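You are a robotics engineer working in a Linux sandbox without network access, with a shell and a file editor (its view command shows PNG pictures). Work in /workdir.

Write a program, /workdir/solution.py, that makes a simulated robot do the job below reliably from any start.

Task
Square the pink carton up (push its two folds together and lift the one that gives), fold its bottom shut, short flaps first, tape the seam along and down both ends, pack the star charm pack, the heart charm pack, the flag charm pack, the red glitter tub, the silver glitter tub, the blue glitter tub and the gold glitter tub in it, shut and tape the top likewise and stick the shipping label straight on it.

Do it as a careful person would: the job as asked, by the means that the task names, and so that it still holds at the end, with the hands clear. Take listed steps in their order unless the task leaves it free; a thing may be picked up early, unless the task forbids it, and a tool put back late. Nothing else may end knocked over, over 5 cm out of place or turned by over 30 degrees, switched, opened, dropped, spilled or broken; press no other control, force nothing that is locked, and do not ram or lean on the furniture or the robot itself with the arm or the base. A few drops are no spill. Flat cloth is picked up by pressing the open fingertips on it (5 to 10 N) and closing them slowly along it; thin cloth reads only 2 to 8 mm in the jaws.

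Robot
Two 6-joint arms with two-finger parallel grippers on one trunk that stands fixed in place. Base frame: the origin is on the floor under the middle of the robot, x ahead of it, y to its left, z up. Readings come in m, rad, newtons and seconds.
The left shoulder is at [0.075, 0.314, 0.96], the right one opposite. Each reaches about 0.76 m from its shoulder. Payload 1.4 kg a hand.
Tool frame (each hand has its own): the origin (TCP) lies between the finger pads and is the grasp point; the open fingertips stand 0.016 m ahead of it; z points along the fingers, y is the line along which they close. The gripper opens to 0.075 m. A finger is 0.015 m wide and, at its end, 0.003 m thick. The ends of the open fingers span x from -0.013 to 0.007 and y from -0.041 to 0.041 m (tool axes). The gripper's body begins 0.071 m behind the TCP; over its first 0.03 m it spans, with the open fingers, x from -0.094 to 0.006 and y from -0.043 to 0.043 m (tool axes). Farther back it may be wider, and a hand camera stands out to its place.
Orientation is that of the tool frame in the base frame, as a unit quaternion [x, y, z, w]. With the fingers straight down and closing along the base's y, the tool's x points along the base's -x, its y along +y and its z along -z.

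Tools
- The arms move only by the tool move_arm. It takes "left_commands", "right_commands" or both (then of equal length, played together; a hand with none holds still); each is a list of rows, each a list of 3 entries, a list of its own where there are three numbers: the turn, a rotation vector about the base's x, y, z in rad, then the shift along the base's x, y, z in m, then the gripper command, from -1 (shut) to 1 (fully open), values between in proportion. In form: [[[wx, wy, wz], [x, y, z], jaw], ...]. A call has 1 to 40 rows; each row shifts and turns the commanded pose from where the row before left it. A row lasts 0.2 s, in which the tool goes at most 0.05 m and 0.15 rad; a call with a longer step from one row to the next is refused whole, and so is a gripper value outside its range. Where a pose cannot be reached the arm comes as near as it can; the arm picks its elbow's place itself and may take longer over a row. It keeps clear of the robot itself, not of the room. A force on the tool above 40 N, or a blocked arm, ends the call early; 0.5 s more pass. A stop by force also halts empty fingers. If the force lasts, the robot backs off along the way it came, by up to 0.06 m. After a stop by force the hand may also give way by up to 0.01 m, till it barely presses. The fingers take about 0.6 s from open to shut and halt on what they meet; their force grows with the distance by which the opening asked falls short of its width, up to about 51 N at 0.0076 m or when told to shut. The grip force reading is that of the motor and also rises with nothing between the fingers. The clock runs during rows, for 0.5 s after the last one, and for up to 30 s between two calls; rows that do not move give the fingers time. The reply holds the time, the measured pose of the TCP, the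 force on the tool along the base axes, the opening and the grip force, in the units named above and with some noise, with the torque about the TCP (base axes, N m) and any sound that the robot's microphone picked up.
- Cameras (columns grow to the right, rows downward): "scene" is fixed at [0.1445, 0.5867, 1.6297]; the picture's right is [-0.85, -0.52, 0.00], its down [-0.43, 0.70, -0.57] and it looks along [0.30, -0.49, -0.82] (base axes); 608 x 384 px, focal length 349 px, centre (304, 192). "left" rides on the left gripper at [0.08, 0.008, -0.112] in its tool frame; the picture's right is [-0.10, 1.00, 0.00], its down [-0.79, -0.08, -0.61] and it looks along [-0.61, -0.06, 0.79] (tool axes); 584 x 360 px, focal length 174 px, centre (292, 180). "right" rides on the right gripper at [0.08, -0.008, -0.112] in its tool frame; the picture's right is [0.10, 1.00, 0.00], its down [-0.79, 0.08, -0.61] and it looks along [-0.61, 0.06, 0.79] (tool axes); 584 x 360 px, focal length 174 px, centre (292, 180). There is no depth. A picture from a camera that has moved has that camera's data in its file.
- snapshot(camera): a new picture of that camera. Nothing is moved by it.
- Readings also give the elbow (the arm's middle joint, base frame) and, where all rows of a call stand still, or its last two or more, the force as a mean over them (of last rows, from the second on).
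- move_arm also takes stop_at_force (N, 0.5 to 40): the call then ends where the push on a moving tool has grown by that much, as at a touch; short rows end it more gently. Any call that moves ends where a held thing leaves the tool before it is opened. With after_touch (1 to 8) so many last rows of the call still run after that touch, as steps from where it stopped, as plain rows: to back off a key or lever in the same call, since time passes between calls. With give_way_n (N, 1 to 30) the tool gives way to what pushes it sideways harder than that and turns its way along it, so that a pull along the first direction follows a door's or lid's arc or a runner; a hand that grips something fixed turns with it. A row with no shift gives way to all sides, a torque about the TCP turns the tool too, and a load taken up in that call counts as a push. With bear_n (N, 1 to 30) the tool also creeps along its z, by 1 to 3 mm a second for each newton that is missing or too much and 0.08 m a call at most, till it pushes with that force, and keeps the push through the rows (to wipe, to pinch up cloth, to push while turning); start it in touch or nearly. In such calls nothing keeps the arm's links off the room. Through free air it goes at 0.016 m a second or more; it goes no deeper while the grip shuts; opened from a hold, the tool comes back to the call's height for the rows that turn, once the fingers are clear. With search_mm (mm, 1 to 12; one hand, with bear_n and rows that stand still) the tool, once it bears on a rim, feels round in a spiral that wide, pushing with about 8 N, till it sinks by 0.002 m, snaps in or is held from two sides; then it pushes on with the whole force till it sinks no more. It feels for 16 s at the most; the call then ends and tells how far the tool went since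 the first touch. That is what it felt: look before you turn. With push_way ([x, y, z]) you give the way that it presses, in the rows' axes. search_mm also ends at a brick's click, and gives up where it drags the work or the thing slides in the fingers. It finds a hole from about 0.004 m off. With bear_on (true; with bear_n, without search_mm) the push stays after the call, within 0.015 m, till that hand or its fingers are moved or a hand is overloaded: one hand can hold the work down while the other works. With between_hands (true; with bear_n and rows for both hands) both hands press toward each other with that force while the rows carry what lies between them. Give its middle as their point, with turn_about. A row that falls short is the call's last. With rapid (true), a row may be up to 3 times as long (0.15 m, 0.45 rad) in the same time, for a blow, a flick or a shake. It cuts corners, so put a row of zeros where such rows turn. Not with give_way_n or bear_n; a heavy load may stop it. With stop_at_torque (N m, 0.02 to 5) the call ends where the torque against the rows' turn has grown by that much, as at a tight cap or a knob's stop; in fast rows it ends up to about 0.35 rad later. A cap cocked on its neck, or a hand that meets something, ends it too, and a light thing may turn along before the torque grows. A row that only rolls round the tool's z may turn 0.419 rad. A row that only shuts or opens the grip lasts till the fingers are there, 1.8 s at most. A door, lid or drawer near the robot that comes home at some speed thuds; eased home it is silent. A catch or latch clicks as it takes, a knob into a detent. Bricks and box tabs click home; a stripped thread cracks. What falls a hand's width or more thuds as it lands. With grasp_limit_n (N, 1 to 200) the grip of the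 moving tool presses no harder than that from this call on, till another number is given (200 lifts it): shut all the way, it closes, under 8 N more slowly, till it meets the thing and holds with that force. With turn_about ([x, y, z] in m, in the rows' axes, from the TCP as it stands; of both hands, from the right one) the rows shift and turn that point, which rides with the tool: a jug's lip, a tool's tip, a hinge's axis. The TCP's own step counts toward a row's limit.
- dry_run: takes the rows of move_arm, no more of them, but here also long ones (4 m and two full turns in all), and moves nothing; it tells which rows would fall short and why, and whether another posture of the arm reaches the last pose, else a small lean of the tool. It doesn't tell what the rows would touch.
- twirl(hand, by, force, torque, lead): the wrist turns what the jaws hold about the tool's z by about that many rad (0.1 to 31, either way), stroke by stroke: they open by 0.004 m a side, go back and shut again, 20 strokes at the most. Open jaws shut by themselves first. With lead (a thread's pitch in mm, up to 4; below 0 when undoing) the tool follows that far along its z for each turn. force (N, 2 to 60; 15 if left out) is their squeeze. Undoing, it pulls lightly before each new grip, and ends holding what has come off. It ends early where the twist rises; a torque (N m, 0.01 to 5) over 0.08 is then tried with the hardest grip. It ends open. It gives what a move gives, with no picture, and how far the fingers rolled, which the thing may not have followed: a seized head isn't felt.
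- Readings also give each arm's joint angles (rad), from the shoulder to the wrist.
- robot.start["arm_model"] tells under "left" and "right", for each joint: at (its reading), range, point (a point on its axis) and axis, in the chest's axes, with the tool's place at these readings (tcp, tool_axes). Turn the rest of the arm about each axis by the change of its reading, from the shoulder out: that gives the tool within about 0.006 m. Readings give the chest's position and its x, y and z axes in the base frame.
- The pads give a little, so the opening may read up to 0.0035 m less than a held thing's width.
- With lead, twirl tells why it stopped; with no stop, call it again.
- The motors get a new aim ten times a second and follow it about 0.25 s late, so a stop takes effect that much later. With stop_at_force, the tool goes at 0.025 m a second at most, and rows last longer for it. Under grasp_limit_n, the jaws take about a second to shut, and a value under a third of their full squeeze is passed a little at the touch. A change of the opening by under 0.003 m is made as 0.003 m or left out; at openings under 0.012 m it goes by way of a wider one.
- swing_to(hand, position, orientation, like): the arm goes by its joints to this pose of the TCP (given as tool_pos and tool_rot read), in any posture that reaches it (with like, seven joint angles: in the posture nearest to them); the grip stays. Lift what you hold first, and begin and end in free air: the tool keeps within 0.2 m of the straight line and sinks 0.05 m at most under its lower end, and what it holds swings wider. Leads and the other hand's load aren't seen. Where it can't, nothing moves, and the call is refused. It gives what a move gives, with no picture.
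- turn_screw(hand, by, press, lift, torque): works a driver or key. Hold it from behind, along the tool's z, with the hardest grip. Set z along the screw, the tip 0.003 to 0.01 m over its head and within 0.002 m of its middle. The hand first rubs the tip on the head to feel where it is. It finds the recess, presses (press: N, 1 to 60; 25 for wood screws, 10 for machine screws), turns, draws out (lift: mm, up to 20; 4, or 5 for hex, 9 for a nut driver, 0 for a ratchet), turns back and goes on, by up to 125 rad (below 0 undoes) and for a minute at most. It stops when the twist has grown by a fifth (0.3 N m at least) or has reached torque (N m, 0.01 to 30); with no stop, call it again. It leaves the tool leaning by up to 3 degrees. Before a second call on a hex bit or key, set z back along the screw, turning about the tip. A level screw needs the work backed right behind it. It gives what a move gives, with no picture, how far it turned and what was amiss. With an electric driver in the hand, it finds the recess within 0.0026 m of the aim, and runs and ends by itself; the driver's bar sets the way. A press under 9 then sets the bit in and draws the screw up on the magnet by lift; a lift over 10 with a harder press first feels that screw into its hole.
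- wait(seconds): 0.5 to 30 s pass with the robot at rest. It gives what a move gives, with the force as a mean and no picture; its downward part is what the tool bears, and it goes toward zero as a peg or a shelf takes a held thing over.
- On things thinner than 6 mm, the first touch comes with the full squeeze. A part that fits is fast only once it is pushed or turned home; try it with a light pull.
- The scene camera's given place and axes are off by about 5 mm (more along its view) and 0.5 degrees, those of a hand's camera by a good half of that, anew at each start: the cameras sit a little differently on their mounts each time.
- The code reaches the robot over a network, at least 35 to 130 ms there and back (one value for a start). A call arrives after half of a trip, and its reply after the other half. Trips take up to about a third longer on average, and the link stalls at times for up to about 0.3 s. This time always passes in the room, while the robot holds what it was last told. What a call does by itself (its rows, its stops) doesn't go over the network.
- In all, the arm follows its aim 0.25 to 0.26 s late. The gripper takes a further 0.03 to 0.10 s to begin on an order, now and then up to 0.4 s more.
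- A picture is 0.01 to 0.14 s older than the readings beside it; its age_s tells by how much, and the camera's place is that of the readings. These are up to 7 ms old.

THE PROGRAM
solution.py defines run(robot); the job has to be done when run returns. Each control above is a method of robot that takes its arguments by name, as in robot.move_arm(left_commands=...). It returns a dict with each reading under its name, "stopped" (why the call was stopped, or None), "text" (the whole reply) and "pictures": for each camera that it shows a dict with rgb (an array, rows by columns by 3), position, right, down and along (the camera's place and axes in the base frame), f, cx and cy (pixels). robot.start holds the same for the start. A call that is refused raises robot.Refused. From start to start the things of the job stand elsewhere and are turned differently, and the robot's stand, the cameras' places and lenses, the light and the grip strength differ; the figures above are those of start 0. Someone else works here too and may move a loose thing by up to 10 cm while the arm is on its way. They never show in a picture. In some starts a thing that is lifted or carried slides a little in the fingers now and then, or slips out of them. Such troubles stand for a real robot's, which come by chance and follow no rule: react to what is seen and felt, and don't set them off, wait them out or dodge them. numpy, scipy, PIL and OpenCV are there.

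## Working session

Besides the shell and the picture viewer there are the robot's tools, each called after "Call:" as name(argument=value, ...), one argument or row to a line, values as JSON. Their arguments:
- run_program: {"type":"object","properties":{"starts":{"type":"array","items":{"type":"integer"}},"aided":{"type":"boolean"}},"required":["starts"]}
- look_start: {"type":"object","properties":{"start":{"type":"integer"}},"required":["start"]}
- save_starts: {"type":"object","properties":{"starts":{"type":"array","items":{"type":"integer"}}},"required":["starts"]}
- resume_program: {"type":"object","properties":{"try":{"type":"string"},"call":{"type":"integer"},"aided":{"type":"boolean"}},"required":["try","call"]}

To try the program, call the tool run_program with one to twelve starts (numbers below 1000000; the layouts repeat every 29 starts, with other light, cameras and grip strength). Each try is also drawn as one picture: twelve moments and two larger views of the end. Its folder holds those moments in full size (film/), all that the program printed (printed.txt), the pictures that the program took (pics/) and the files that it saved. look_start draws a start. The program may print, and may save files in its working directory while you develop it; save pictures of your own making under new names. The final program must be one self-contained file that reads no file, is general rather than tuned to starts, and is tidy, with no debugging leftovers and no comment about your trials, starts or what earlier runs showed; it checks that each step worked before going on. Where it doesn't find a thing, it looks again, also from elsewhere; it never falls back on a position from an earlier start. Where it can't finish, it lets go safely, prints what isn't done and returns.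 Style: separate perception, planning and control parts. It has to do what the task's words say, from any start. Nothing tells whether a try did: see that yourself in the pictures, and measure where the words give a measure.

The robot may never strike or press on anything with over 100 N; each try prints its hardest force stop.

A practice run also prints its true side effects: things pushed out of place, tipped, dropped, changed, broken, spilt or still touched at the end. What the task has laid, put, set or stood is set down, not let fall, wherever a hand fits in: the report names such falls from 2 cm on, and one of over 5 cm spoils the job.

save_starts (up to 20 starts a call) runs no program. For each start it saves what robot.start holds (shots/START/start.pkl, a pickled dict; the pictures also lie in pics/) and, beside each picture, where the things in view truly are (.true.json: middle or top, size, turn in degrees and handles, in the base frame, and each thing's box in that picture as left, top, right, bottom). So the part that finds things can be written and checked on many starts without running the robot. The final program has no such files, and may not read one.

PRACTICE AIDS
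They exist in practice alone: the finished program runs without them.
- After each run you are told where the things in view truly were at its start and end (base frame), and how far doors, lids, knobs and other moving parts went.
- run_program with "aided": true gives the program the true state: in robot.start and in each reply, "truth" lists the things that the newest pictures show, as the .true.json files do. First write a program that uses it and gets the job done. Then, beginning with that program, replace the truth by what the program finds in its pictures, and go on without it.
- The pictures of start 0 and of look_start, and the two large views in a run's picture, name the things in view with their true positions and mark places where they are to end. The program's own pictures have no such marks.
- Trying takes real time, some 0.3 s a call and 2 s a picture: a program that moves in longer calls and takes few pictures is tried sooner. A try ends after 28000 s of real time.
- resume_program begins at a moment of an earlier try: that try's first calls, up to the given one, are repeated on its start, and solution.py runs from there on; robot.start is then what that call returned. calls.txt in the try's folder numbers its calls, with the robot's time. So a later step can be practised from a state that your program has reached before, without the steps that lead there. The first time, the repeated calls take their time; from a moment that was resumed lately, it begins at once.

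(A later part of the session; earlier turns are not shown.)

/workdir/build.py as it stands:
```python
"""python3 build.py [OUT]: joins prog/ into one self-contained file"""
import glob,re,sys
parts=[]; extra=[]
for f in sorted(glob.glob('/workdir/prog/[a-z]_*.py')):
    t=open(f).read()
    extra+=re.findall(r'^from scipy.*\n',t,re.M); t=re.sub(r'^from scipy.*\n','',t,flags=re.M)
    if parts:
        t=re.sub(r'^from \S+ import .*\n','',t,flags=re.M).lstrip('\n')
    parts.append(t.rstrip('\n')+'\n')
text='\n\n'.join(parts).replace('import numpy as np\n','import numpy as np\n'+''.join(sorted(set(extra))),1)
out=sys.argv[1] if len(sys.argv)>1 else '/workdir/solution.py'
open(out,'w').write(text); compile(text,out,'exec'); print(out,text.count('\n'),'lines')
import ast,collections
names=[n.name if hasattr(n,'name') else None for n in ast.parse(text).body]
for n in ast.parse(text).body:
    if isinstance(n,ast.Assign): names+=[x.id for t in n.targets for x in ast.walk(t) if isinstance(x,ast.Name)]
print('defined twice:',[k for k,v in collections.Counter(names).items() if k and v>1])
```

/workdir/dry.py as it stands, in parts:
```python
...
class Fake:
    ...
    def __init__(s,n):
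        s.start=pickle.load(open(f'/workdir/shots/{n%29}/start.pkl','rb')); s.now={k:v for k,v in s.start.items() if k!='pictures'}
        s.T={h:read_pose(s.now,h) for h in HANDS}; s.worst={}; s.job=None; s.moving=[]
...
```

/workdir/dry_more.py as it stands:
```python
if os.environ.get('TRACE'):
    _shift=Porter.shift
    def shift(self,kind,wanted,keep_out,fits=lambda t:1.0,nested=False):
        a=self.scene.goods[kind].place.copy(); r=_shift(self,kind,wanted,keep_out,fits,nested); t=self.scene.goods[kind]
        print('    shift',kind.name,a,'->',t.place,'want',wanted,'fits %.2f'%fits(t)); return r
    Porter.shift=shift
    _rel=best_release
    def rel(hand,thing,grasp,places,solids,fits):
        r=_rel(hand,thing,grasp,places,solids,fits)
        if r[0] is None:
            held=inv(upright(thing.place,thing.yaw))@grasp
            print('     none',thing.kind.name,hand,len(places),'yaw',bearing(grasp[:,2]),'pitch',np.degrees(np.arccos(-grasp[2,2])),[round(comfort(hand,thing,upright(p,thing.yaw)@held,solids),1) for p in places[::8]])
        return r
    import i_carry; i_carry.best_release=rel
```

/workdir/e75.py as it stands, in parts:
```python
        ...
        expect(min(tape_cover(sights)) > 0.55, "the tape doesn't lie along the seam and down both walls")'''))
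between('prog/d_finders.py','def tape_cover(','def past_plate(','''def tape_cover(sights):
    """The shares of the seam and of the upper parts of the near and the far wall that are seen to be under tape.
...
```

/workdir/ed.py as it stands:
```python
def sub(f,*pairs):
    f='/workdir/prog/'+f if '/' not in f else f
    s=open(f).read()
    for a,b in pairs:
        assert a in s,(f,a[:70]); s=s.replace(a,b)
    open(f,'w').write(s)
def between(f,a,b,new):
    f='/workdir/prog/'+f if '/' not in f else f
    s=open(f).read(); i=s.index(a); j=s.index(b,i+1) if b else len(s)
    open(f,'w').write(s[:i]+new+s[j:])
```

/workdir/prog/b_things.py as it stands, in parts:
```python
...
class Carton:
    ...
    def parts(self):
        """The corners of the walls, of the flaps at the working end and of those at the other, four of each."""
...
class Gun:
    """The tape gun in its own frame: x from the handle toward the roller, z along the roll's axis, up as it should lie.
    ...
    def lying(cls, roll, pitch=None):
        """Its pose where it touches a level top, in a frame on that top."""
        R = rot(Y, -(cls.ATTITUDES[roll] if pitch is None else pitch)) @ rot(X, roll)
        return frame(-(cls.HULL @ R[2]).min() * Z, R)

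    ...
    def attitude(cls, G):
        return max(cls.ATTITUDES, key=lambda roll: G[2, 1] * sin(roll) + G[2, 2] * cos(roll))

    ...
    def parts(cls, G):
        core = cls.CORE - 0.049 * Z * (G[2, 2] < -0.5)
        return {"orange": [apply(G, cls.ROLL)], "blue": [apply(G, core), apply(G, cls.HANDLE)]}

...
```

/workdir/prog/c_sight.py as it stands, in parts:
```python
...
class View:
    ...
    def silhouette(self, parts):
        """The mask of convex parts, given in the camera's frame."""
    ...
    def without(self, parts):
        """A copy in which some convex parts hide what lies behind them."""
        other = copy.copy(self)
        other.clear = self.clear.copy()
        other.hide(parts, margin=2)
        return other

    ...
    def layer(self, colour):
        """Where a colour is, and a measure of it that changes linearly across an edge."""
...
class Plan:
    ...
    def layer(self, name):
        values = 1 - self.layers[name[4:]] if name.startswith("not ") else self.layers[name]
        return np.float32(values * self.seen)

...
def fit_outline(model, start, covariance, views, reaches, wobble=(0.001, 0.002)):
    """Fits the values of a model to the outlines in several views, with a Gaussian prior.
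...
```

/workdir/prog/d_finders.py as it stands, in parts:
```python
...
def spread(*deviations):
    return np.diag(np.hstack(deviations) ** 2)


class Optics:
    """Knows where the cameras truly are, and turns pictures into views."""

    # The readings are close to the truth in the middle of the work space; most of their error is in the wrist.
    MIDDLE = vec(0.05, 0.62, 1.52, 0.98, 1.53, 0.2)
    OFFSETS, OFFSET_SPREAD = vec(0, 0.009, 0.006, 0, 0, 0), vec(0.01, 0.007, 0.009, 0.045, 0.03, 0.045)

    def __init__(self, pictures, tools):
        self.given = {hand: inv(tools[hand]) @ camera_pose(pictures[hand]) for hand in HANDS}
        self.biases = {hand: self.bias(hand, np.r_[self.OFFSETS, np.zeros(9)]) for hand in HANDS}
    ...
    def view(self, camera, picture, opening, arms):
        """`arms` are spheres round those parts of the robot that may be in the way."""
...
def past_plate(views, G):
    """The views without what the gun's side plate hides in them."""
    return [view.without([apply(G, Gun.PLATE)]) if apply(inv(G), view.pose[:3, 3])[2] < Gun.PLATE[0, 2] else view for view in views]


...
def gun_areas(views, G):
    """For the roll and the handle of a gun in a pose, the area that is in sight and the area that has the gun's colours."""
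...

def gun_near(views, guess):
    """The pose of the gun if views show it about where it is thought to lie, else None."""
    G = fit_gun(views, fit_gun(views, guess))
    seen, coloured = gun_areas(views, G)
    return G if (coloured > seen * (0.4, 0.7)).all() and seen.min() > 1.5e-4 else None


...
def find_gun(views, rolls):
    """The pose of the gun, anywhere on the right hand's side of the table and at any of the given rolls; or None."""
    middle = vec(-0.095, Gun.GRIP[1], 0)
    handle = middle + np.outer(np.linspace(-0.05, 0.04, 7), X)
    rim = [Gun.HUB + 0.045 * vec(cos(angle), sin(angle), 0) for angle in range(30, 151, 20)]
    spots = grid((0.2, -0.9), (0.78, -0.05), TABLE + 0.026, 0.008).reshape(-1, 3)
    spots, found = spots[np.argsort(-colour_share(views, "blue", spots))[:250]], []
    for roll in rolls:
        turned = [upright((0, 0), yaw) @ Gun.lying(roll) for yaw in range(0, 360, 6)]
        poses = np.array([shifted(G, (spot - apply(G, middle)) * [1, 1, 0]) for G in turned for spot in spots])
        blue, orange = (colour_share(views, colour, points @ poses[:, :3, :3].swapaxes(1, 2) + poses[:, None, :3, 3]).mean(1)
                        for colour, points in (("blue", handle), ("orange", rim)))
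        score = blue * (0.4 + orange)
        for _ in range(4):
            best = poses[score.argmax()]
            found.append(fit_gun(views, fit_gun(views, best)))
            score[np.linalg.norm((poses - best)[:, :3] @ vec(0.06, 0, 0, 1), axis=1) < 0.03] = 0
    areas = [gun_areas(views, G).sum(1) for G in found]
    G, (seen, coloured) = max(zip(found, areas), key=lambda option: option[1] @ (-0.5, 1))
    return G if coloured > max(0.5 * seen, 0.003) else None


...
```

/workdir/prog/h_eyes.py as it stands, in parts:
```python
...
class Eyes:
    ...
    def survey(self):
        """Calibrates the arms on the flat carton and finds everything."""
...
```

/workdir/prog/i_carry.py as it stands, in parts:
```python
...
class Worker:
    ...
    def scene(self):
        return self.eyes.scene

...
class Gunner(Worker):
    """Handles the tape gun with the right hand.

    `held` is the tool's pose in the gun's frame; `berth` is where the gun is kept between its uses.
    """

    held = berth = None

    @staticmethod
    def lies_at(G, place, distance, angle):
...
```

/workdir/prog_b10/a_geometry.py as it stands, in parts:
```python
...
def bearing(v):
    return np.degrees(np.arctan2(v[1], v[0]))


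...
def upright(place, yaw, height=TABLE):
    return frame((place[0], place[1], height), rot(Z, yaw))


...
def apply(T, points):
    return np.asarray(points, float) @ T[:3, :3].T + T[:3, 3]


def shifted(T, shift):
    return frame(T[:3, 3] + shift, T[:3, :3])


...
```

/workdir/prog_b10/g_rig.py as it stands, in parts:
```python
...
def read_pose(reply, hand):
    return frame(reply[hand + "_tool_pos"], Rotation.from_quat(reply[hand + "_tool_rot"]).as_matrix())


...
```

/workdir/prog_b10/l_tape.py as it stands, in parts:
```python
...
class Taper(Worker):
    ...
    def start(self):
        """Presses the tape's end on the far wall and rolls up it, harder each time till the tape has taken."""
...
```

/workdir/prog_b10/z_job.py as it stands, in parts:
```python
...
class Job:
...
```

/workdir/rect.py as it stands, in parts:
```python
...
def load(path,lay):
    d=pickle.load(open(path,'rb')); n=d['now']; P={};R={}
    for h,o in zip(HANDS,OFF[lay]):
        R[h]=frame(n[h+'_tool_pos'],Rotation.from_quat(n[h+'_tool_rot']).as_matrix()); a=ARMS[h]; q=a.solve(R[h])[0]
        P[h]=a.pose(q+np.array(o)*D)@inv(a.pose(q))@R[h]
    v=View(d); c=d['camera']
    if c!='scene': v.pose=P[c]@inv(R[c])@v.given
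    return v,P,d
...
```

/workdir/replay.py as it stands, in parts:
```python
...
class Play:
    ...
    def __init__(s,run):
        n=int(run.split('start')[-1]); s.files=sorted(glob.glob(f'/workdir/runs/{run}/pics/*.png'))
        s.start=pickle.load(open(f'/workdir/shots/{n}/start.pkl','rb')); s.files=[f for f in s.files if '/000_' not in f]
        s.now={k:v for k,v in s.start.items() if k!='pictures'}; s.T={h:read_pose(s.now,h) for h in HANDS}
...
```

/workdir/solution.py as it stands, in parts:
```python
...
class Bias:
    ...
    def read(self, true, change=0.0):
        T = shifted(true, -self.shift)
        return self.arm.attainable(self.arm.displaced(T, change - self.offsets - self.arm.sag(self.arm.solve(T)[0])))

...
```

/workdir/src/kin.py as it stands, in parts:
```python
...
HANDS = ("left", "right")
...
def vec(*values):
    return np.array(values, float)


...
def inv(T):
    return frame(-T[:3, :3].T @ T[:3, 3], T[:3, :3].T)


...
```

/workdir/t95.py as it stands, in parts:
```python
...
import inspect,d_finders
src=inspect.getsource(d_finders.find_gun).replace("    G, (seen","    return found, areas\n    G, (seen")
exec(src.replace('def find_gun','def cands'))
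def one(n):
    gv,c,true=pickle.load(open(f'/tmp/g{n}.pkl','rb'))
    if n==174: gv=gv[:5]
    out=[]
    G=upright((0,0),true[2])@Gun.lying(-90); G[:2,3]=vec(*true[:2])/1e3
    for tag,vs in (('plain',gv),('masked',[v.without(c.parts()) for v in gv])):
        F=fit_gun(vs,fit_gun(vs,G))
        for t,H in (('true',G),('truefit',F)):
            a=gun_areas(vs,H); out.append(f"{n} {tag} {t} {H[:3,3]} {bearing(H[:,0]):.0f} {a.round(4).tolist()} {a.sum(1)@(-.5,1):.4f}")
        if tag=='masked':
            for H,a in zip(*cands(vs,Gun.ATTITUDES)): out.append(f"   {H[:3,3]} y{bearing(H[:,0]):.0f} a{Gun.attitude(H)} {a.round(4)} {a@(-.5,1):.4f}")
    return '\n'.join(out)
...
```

```bash
cd /workdir && cat > t96.py <<'E'
from replay import *
from multiprocessing import Pool
import inspect,d_finders
src=inspect.getsource(d_finders.find_gun).replace("    G, (seen","    return found, areas\n    G, (seen")
exec(src.replace('def find_gun','def cands'))
def edge(vs,G):
    poses=[v.pose for v in vs]
    f=fit_outline(lambda x:(Gun.parts(shifted(G,x)),poses),np.zeros(3),spread([1e-4]*3),past_plate(vs,G),(4,3))
    return f
def one(n):
    gv,c,true=pickle.load(open(f'/tmp/g{n}.pkl','rb'))
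    if n==174: gv=gv[:5]
    out=[str(true)]; vs=[v.without(c.parts()) for v in gv]
    for H,a in zip(*cands(vs,Gun.ATTITUDES)):
        f=edge(vs,H); out.append(f"   {H[:3,3]} y{bearing(H[:,0]):.0f} a{Gun.attitude(H)} {a.round(4)} {a@(-.5,1):.4f} ag {f.agreement:.2f} n {f.count} worth {f.worth:.1f}")
    G=upright((0,0),true[2])@Gun.lying(-90); G[:2,3]=vec(*true[:2])/1e3
    if n==207:
        ims=[]
        for v in vs[1:]:
            im=np.uint8(np.clip(v.rgb/v.rgb.max()*255,0,255))[...,::-1].copy(); col=np.maximum(v.layer('orange')[0],v.layer('blue')[0])
            im[col>0.5]=(0,255,0); im[v.clear<.5]//=3
            for part in (Gun.ROLL,Gun.HANDLE):
                m=v.silhouette([apply(inv(v.pose)@G,part)]); cs,_=cv2.findContours(m,cv2.RETR_EXTERNAL,cv2.CHAIN_APPROX_NONE); cv2.drawContours(im,cs,-1,(0,0,255),1)
            ims.append(im)
        cv2.imwrite('v/a.png',np.vstack([np.hstack(ims[:2]),np.hstack(ims[2:4])]))
    return '\n'.join(out)
with Pool(2) as p: print('\n'.join(p.map(one,(174,207,183),1)))
E
time OMP_NUM_THREADS=1 timeout 100 python3 t96.py; grep -n "^class Fit" -A22 prog/c_sight.py
```

```text
(475, -355, 139)
   [ 0.487 -0.312  0.769] y110 a0 [0.046 0.033] 0.0106 ag 0.20 n 63 worth 12.7
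   [ 0.497 -0.311  0.769] y106 a0 [0.045 0.033] 0.0103 ag 0.18 n 58 worth 10.6
   [ 0.5   -0.345  0.769] y110 a0 [0.065 0.042] 0.0092 ag 0.17 n 66 worth 11.4
   [ 0.491 -0.303  0.769] y107 a0 [0.04 0.03] 0.0097 ag 0.19 n 56 worth 10.7
   [ 0.478 -0.342  0.767] y141 a180 [0.021 0.014] 0.0034 ag 0.22 n 40 worth 8.7
   [ 0.464 -0.322  0.767] y138 a180 [0.02  0.013] 0.0026 ag 0.17 n 30 worth 5.0
   [ 0.477 -0.343  0.767] y143 a180 [0.021 0.014] 0.0033 ag 0.23 n 43 worth 9.9
   [ 0.508 -0.323  0.767] y125 a180 [0.028 0.019] 0.0056 ag 0.24 n 54 worth 13.2
   [ 0.473 -0.345  0.79 ] y134 a-90 [0.05  0.035] 0.0100 ag 0.30 n 112 worth 33.8
   [ 0.484 -0.346  0.79 ] y130 a-90 [0.052 0.035] 0.0092 ag 0.15 n 58 worth 8.9
   [ 0.477 -0.322  0.79 ] y126 a-90 [0.038 0.026] 0.0072 ag 0.17 n 58 worth 9.6
   [ 0.472 -0.358  0.79 ] y139 a-90 [0.054 0.038] 0.0108 ag 0.54 n 197 worth 106.3
   [ 0.468 -0.353  0.786] y140 a90 [0.046 0.026] 0.0030 ag 0.21 n 60 worth 12.4
   [ 0.477 -0.334  0.786] y130 a90 [0.036 0.023] 0.0044 ag 0.24 n 61 worth 14.4
   [ 0.466 -0.363  0.786] y148 a90 [0.049 0.026] 0.0012 ag 0.12 n 39 worth 4.6
   [ 0.464 -0.338  0.786] y136 a90 [0.04  0.023] 0.0030 ag 0.15 n 41 worth 6.2
(463, -348, 127)
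   [ 0.476 -0.331  0.769] y104 a0 [0.057 0.035] 0.0065 ag 0.25 n 96 worth 24.4
   [ 0.475 -0.333  0.769] y105 a0 [0.058 0.035] 0.0061 ag 0.25 n 95 worth 23.6
   [ 0.474 -0.323  0.769] y104 a0 [0.052 0.032] 0.0059 ag 0.22 n 82 worth 18.4
   [ 0.516 -0.369  0.769] y82 a0 [0.087 0.035] -0.0088 ag 0.04 n 20 worth 0.8
   [ 0.468 -0.334  0.767] y129 a180 [0.027 0.014] 0.0003 ag 0.16 n 39 worth 6.4
   [ 0.475 -0.332  0.767] y125 a180 [0.029 0.015] 0.0004 ag 0.16 n 40 worth 6.5
   [ 0.468 -0.336  0.767] y128 a180 [0.028 0.014] 0.0002 ag 0.18 n 43 worth 7.6
   [ 0.494 -0.323  0.767] y114 a180 [0.034 0.02 ] 0.0025 ag 0.19 n 52 worth 10.0
   [ 0.458 -0.351  0.79 ] y128 a-90 [0.052 0.031] 0.0049 ag 0.44 n 184 worth 81.6
   [ 0.458 -0.351  0.79 ] y128 a-90 [0.052 0.031] 0.0049 ag 0.44 n 183 worth 80.7
   [ 0.458 -0.349  0.79 ] y127 a-90 [0.052 0.031] 0.0050 ag 0.42 n 173 worth 72.5
   [ 0.462 -0.345  0.79 ] y124 a-90 [0.049 0.031] 0.0059 ag 0.31 n 127 worth 39.3
   [ 0.469 -0.333  0.786] y119 a90 [0.034 0.022] 0.0047 ag 0.25 n 69 worth 16.9
   [ 0.459 -0.342  0.786] y125 a90 [0.037 0.022] 0.0039 ag 0.25 n 74 worth 18.2
   [ 0.476 -0.318  0.786] y113 a90 [0.031 0.018] 0.0027 ag 0.25 n 67 worth 16.9
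   [ 0.459 -0.343  0.786] y126 a90 [0.037 0.022] 0.0038 ag 0.24 n 72 worth 17.2
(461, -337, 134)
   [ 0.548 -0.485  0.769] y-38 a0 [0.09  0.069] 0.0241 ag 0.65 n 360 worth 235.6
   [ 0.548 -0.486  0.769] y-38 a0 [0.09  0.069] 0.0241 ag 0.66 n 364 worth 240.9
   [ 0.548 -0.485  0.769] y-38 a0 [0.09  0.069] 0.0241 ag 0.66 n 364 worth 240.9
   [ 0.546 -0.5    0.769] y-43 a0 [0.093 0.064] 0.0173 ag 0.17 n 97 worth 16.6
   [ 0.55  -0.478  0.767] y-15 a180 [0.063 0.04 ] 0.0084 ag 0.25 n 97 worth 23.9
   [ 0.55  -0.53   0.767] y-38 a180 [0.065 0.035] 0.0022 ag 0.34 n 127 worth 43.7
   [ 0.653 -0.393  0.767] y80 a180 [0.047 0.014] -0.0100 ag 0.04 n 12 worth 0.5
   [ 0.586 -0.53   0.767] y-28 a180 [0.065 0.038] 0.0058 ag 0.11 n 38 worth 4.1
   [ 0.53  -0.504  0.79 ] y-40 a-90 [0.069 0.041] 0.0066 ag 0.17 n 82 worth 13.6
   [ 0.544 -0.53   0.79 ] y-49 a-90 [0.069 0.039] 0.0050 ag 0.17 n 76 worth 12.6
   [ 0.509 -0.495  0.79 ] y-48 a-90 [0.06  0.033] 0.0028 ag 0.14 n 72 worth 10.4
   [ 0.544 -0.499  0.79 ] y-36 a-90 [0.068 0.043] 0.0086 ag 0.10 n 48 worth 4.8
   [ 0.537 -0.496  0.786] y-39 a90 [0.084 0.057] 0.0147 ag 0.25 n 141 worth 34.7
   [ 0.533 -0.504  0.786] y-42 a90 [0.085 0.054] 0.0116 ag 0.20 n 113 worth 22.5
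   [ 0.551 -0.54   0.786] y-152 a90 [0.079 0.024] -0.0158 ag 0.04 n 16 worth 0.6
   [ 0.55  -0.512  0.786] y-41 a90 [0.086 0.054] 0.0105 ag 0.15 n 84 worth 12.6
241:class Fit:
242-    values: np.ndarray
243-    covariance: np.ndarray
244-    agreement: float
245-    count: int
246-
247-    @property
248-    def worth(self):
249-        return self.count * self.agreement
250-
251-
252-def fit_outline(model, start, covariance, views, reaches, wobble=(0.001, 0.002)):
253-    """Fits the values of a model to the outlines in several views, with a Gaussian prior.
254-
255-    model(values) gives the convex parts by colour and the pose of each view's camera. Each camera may also be off by
256-    `wobble` (m, rad) on its own. `agreement` is the share of the visible outline that lies on an edge of its colour.
257-    """
258-    prior = np.linalg.inv(covariance)
259-    own_prior = np.diag(np.repeat(wobble, 3) ** -2.0)
260-    values, own = np.array(start, float), np.zeros((len(views), 6))
261-    for reach in reaches:
262-        tried = [model(values + step) for step in np.vstack([np.zeros(len(values)), 1e-5 * np.eye(len(values))])]
263-        hessian, gradient, systems, seen, met = prior.copy(), prior @ (start - values), [], 0, 0
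real	0m9.448s
user	0m13.556s
sys	0m0.350s
```

View /workdir/v/a.png

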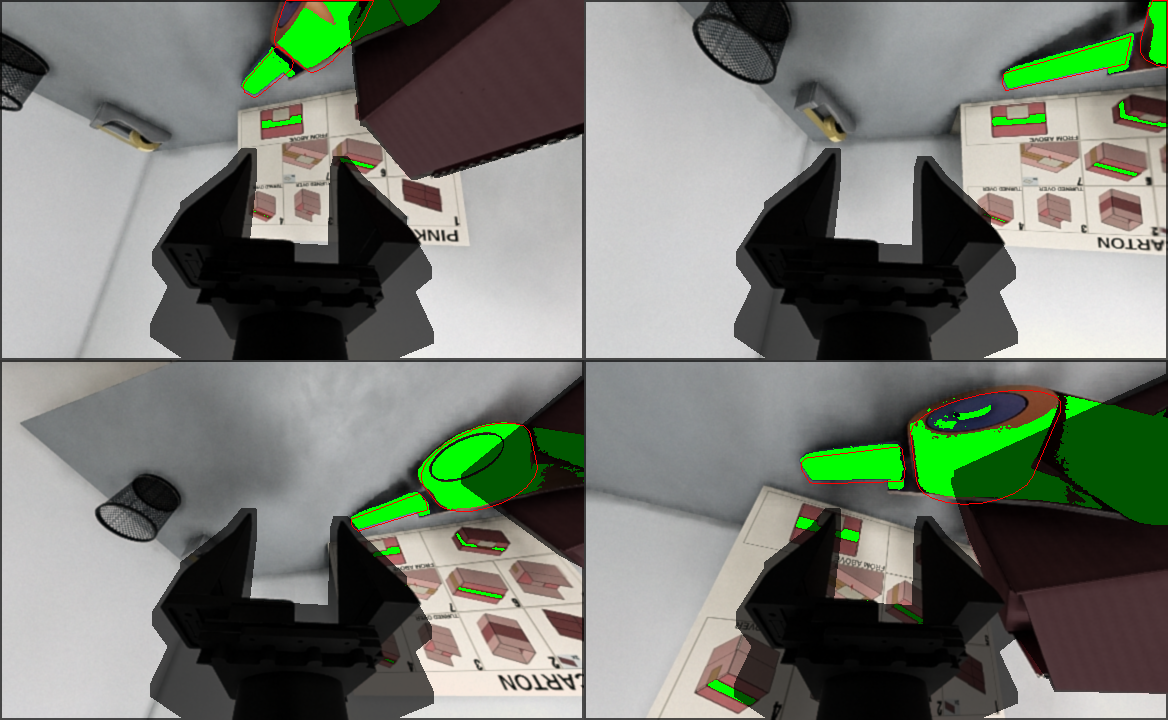

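```bash
cd /workdir && python3 - <<'E'
from ed import sub
sub('prog/d_finders.py',("""    areas = [gun_areas(views, G).sum(1) for G in found]
    G, (seen, coloured) = max(zip(found, areas), key=lambda option: option[1] @ (-0.5, 1))
""","""    G = max(found, key=lambda G: gun_areas(views, G).sum(1) @ (-0.5, 1) * gun_outline(views, G).worth)
    seen, coloured = gun_areas(views, G).sum(1)
"""),("""def gun_near(views, guess):""",'''def gun_outline(views, G):
    """How well the outline of a gun in a pose lies on the edges in the views."""
    poses = [view.pose for view in views]
    return fit_outline(lambda x: (Gun.parts(shifted(G, x)), poses), np.zeros(3), spread([1e-4] * 3), past_plate(views, G), (4, 3))


def gun_near(views, guess):'''))
E
grep -n "gun_outline" prog/*.py
cat > t97.py <<'E'
from replay import *
from multiprocessing import Pool
def one(n):
    if n in (174,207,183):
        gv,c,true=pickle.load(open(f'/tmp/g{n}.pkl','rb'))
        G=find_gun(gv[:5],Gun.ATTITUDES); print(n,G[:3,3],round(bearing(G[:,0])),Gun.attitude(G),true,flush=True); return
    run=f'077_start{n}'
    P=Play.__new__(Play); P.files=[f for f in sorted(glob.glob(f'/workdir/runs/{run}/pics/*.png')) if '/000_' not in f]
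    P.start=pickle.load(open(f'/workdir/shots/{n}/start.pkl','rb')); P.now={k:v for k,v in P.start.items() if k!='pictures'}; P.T={h:read_pose(P.now,h) for h in HANDS}
    job=Job(P); job.eyes.survey(); G=job.eyes.scene.gun
    t=[json.load(open(f)) for f in glob.glob(f'/workdir/shots/{n}/pics/*scene.true.json')]
    print(n,G[:3,3],round(bearing(G[:,0])),[str(x)[str(x).find('tape gun'):][:120] for x in t],flush=True)
with Pool(2) as p: p.map(one,(174,207,183,143,149,153,166),1)
E
time OMP_NUM_THREADS=1 timeout 120 python3 t97.py
```

```text
prog/d_finders.py:222:def gun_outline(views, G):
prog/d_finders.py:269:    G = max(found, key=lambda G: gun_areas(views, G).sum(1) @ (-0.5, 1) * gun_outline(views, G).worth)
174 [ 0.472 -0.358  0.79 ] 139 -90 (475, -355, 139)
207 [ 0.465 -0.343  0.79 ] 123 -90 (463, -348, 127)
183 [ 0.548 -0.486  0.769] -37 0 (461, -337, 134)
multiprocessing.pool.RemoteTraceback: 
"""
Traceback (most recent call last):
  File "/workdir/t97.py", line 10, in one
    job=Job(P); job.eyes.survey(); G=job.eyes.scene.gun
                ~~~~~~~~~~~~~~~^^
  File "/workdir/prog/h_eyes.py", line 29, in survey
    views = [self.view("scene")]
             ~~~~~~~~~^^^^^^^^^
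  File "/workdir/prog/h_eyes.py", line 16, in view
    return self.optics.view(camera, self.rig.snapshot(camera), self.rig.opening(camera) if camera in HANDS else 0, arms)
                                    ~~~~~~~~~~~~~~~~~^^^^^^^^
  File "/workdir/prog/g_rig.py", line 227, in snapshot
    return self.robot.snapshot(camera=camera)["pictures"][camera]
           ~~~~~~~~~~~~~~~~~~~^^^^^^^^^^^^^^^
  File "/workdir/replay.py", line 25, in snapshot
    f=s.files.pop(0); assert camera in f,(camera,f); return {'pictures':{camera:pic(f)}}
IndexError: pop from empty list
"""

The above exception was the direct cause of the following exception:

Traceback (most recent call last):
  File "/workdir/t97.py", line 13, in <module>
    with Pool(2) as p: p.map(one,(174,207,183,143,149,153,166),1)
                       ~~~~~^^^^^^^^^^^^^^^^^^^^^^^^^^^^^^^^^^^^^
IndexError: pop from empty list

real	0m8.730s
user	0m13.237s
sys	0m0.308s
```

```bash
cd /workdir && cat > t97.py <<'E'
from replay import *
from multiprocessing import Pool
import inspect,d_finders,h_eyes
exec(inspect.getsource(d_finders.find_gun).replace(" * gun_outline(views, G).worth","").replace('def find_gun','def old'))
def both(views,rolls):
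    a,b=d_finders.find_gun(views,rolls),old(views,rolls); print(a[:3,3],round(bearing(a[:,0]),1),'| old',b[:3,3],round(bearing(b[:,0]),1),flush=True); raise StopIteration
h_eyes.find_gun=both
def one(run):
    n=int(run.split('start')[-1])
    P=Play.__new__(Play); P.files=[f for f in sorted(glob.glob(f'{run}/pics/*.png')) if '/000_' not in f]
    P.start=pickle.load(open(f'/workdir/shots/{n%29}/start.pkl','rb')); P.now={k:v for k,v in P.start.items() if k!='pictures'}; P.T={h:read_pose(P.now,h) for h in HANDS}
    try: Job(P).eyes.survey()
    except StopIteration: pass
with Pool(2) as p: p.map(one,glob.glob('/workdir/runs/080_start*'),1)
E
time OMP_NUM_THREADS=1 timeout 100 python3 t97.py; (OMP_NUM_THREADS=1 timeout 150 python3 dry.py 128 | tail -4) & (OMP_NUM_THREADS=1 timeout 150 python3 dry.py 137 | tail -4); wait; df -h . | tail -1
```

```text
[ 0.467 -0.426  0.769] 9.8 | old [ 0.467 -0.426  0.769] 9.8
[ 0.471 -0.625  0.769] -3.4 | old [ 0.471 -0.625  0.769] -3.4
[ 0.577 -0.526  0.769] 4.0 | old [ 0.577 -0.526  0.769] 4.0
[ 0.595 -0.585  0.769] 3.7 | old [ 0.595 -0.585  0.769] 3.7
[ 0.522 -0.534  0.769] -1.5 | old [ 0.522 -0.534  0.769] -1.5
[ 0.635 -0.597  0.769] -3.8 | old [ 0.636 -0.597  0.769] -3.8
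[ 0.528 -0.648  0.769] -7.5 | old [ 0.528 -0.648  0.769] -7.5
   tape the bottom: things -0.007@let_go:50, arms 0.012@lift_off:122
   fold the top's short flaps: arms -0.008@fold_short_flaps:166
   tape the top: things -0.007@let_go:50, arms 0.011@lift_off:122
   stick the label on: clutter -0.012@peel:33/l8
   tape the bottom: things -0.007@let_go:50
   fold the top's short flaps: arms -0.008@fold_short_flaps:166
   tape the top: things -0.007@let_go:50
   stick the label on: clutter -0.012@peel:33/l8
/dev/vda        252G   11G   71G  14% /
real	0m52.487s
user	1m28.621s
sys	0m0.862s
```

```bash
cd /workdir && rm -rf prog_b11 && cp -r prog prog_b11 && python3 build.py && cp solution.py sol_b11.py && python3 -c "
import ast;s=open('solution.py').read();t=ast.parse(s)
print(len(s.splitlines()),[ast.unparse(n) for n in t.body if isinstance(n,(ast.Import,ast.ImportFrom))])
import solution; print(solution.run)" && grep -n "open(\|pickle\|truth\|print(" solution.py
```

```text
/workdir/solution.py 3495 lines
defined twice: []
3495 ['import copy', 'import itertools', 'import re', 'from contextlib import suppress', 'from dataclasses import dataclass, replace', 'from functools import partial', 'import cv2', 'import numpy as np', 'from scipy.linalg import block_diag', 'from scipy.ndimage import maximum_filter1d', 'from scipy.optimize import lsq_linear', 'from scipy.spatial.transform import Rotation']
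<function run at 0x7f301f45c900>
230:    """How the truth differs from an arm's readings: joint offsets, a shift, and the camera's place on the tool."""
806:    # The readings are close to the truth in the middle of the work space; most of their error is in the wrist.
1391:def footprint(thing):
1398:    size = footprint(thing)[0, 3]
2266:            near = clearance(footprint(thing), scene.working_room()) < 0.11 and not thing.fallen
2526:                if other.kind != kind and clearance(footprint(other), needed) < 0:
2550:            inside = [thing for thing in self.scene.goods.values() if thing.kind not in but and clearance(footprint(thing), keep_out) < 0]
2572:            if (access(thing, scene) < 0.26 or clearance(footprint(thing), keep_out) < 0) and not self.put_by(kind, keep_out):
2574:        expect(min(clearance(footprint(thing), keep_out) for thing in scene.goods.values()) > -0.015, "the goods stay in the way")
3471:                print(f"Trying again to {words}: {trouble}.")
3480:                print(f"While withdrawing: {trouble}.")
3488:                print(f"Giving up: {trouble}. Not done: {'; '.join(words for words, _ in steps)}.")
```

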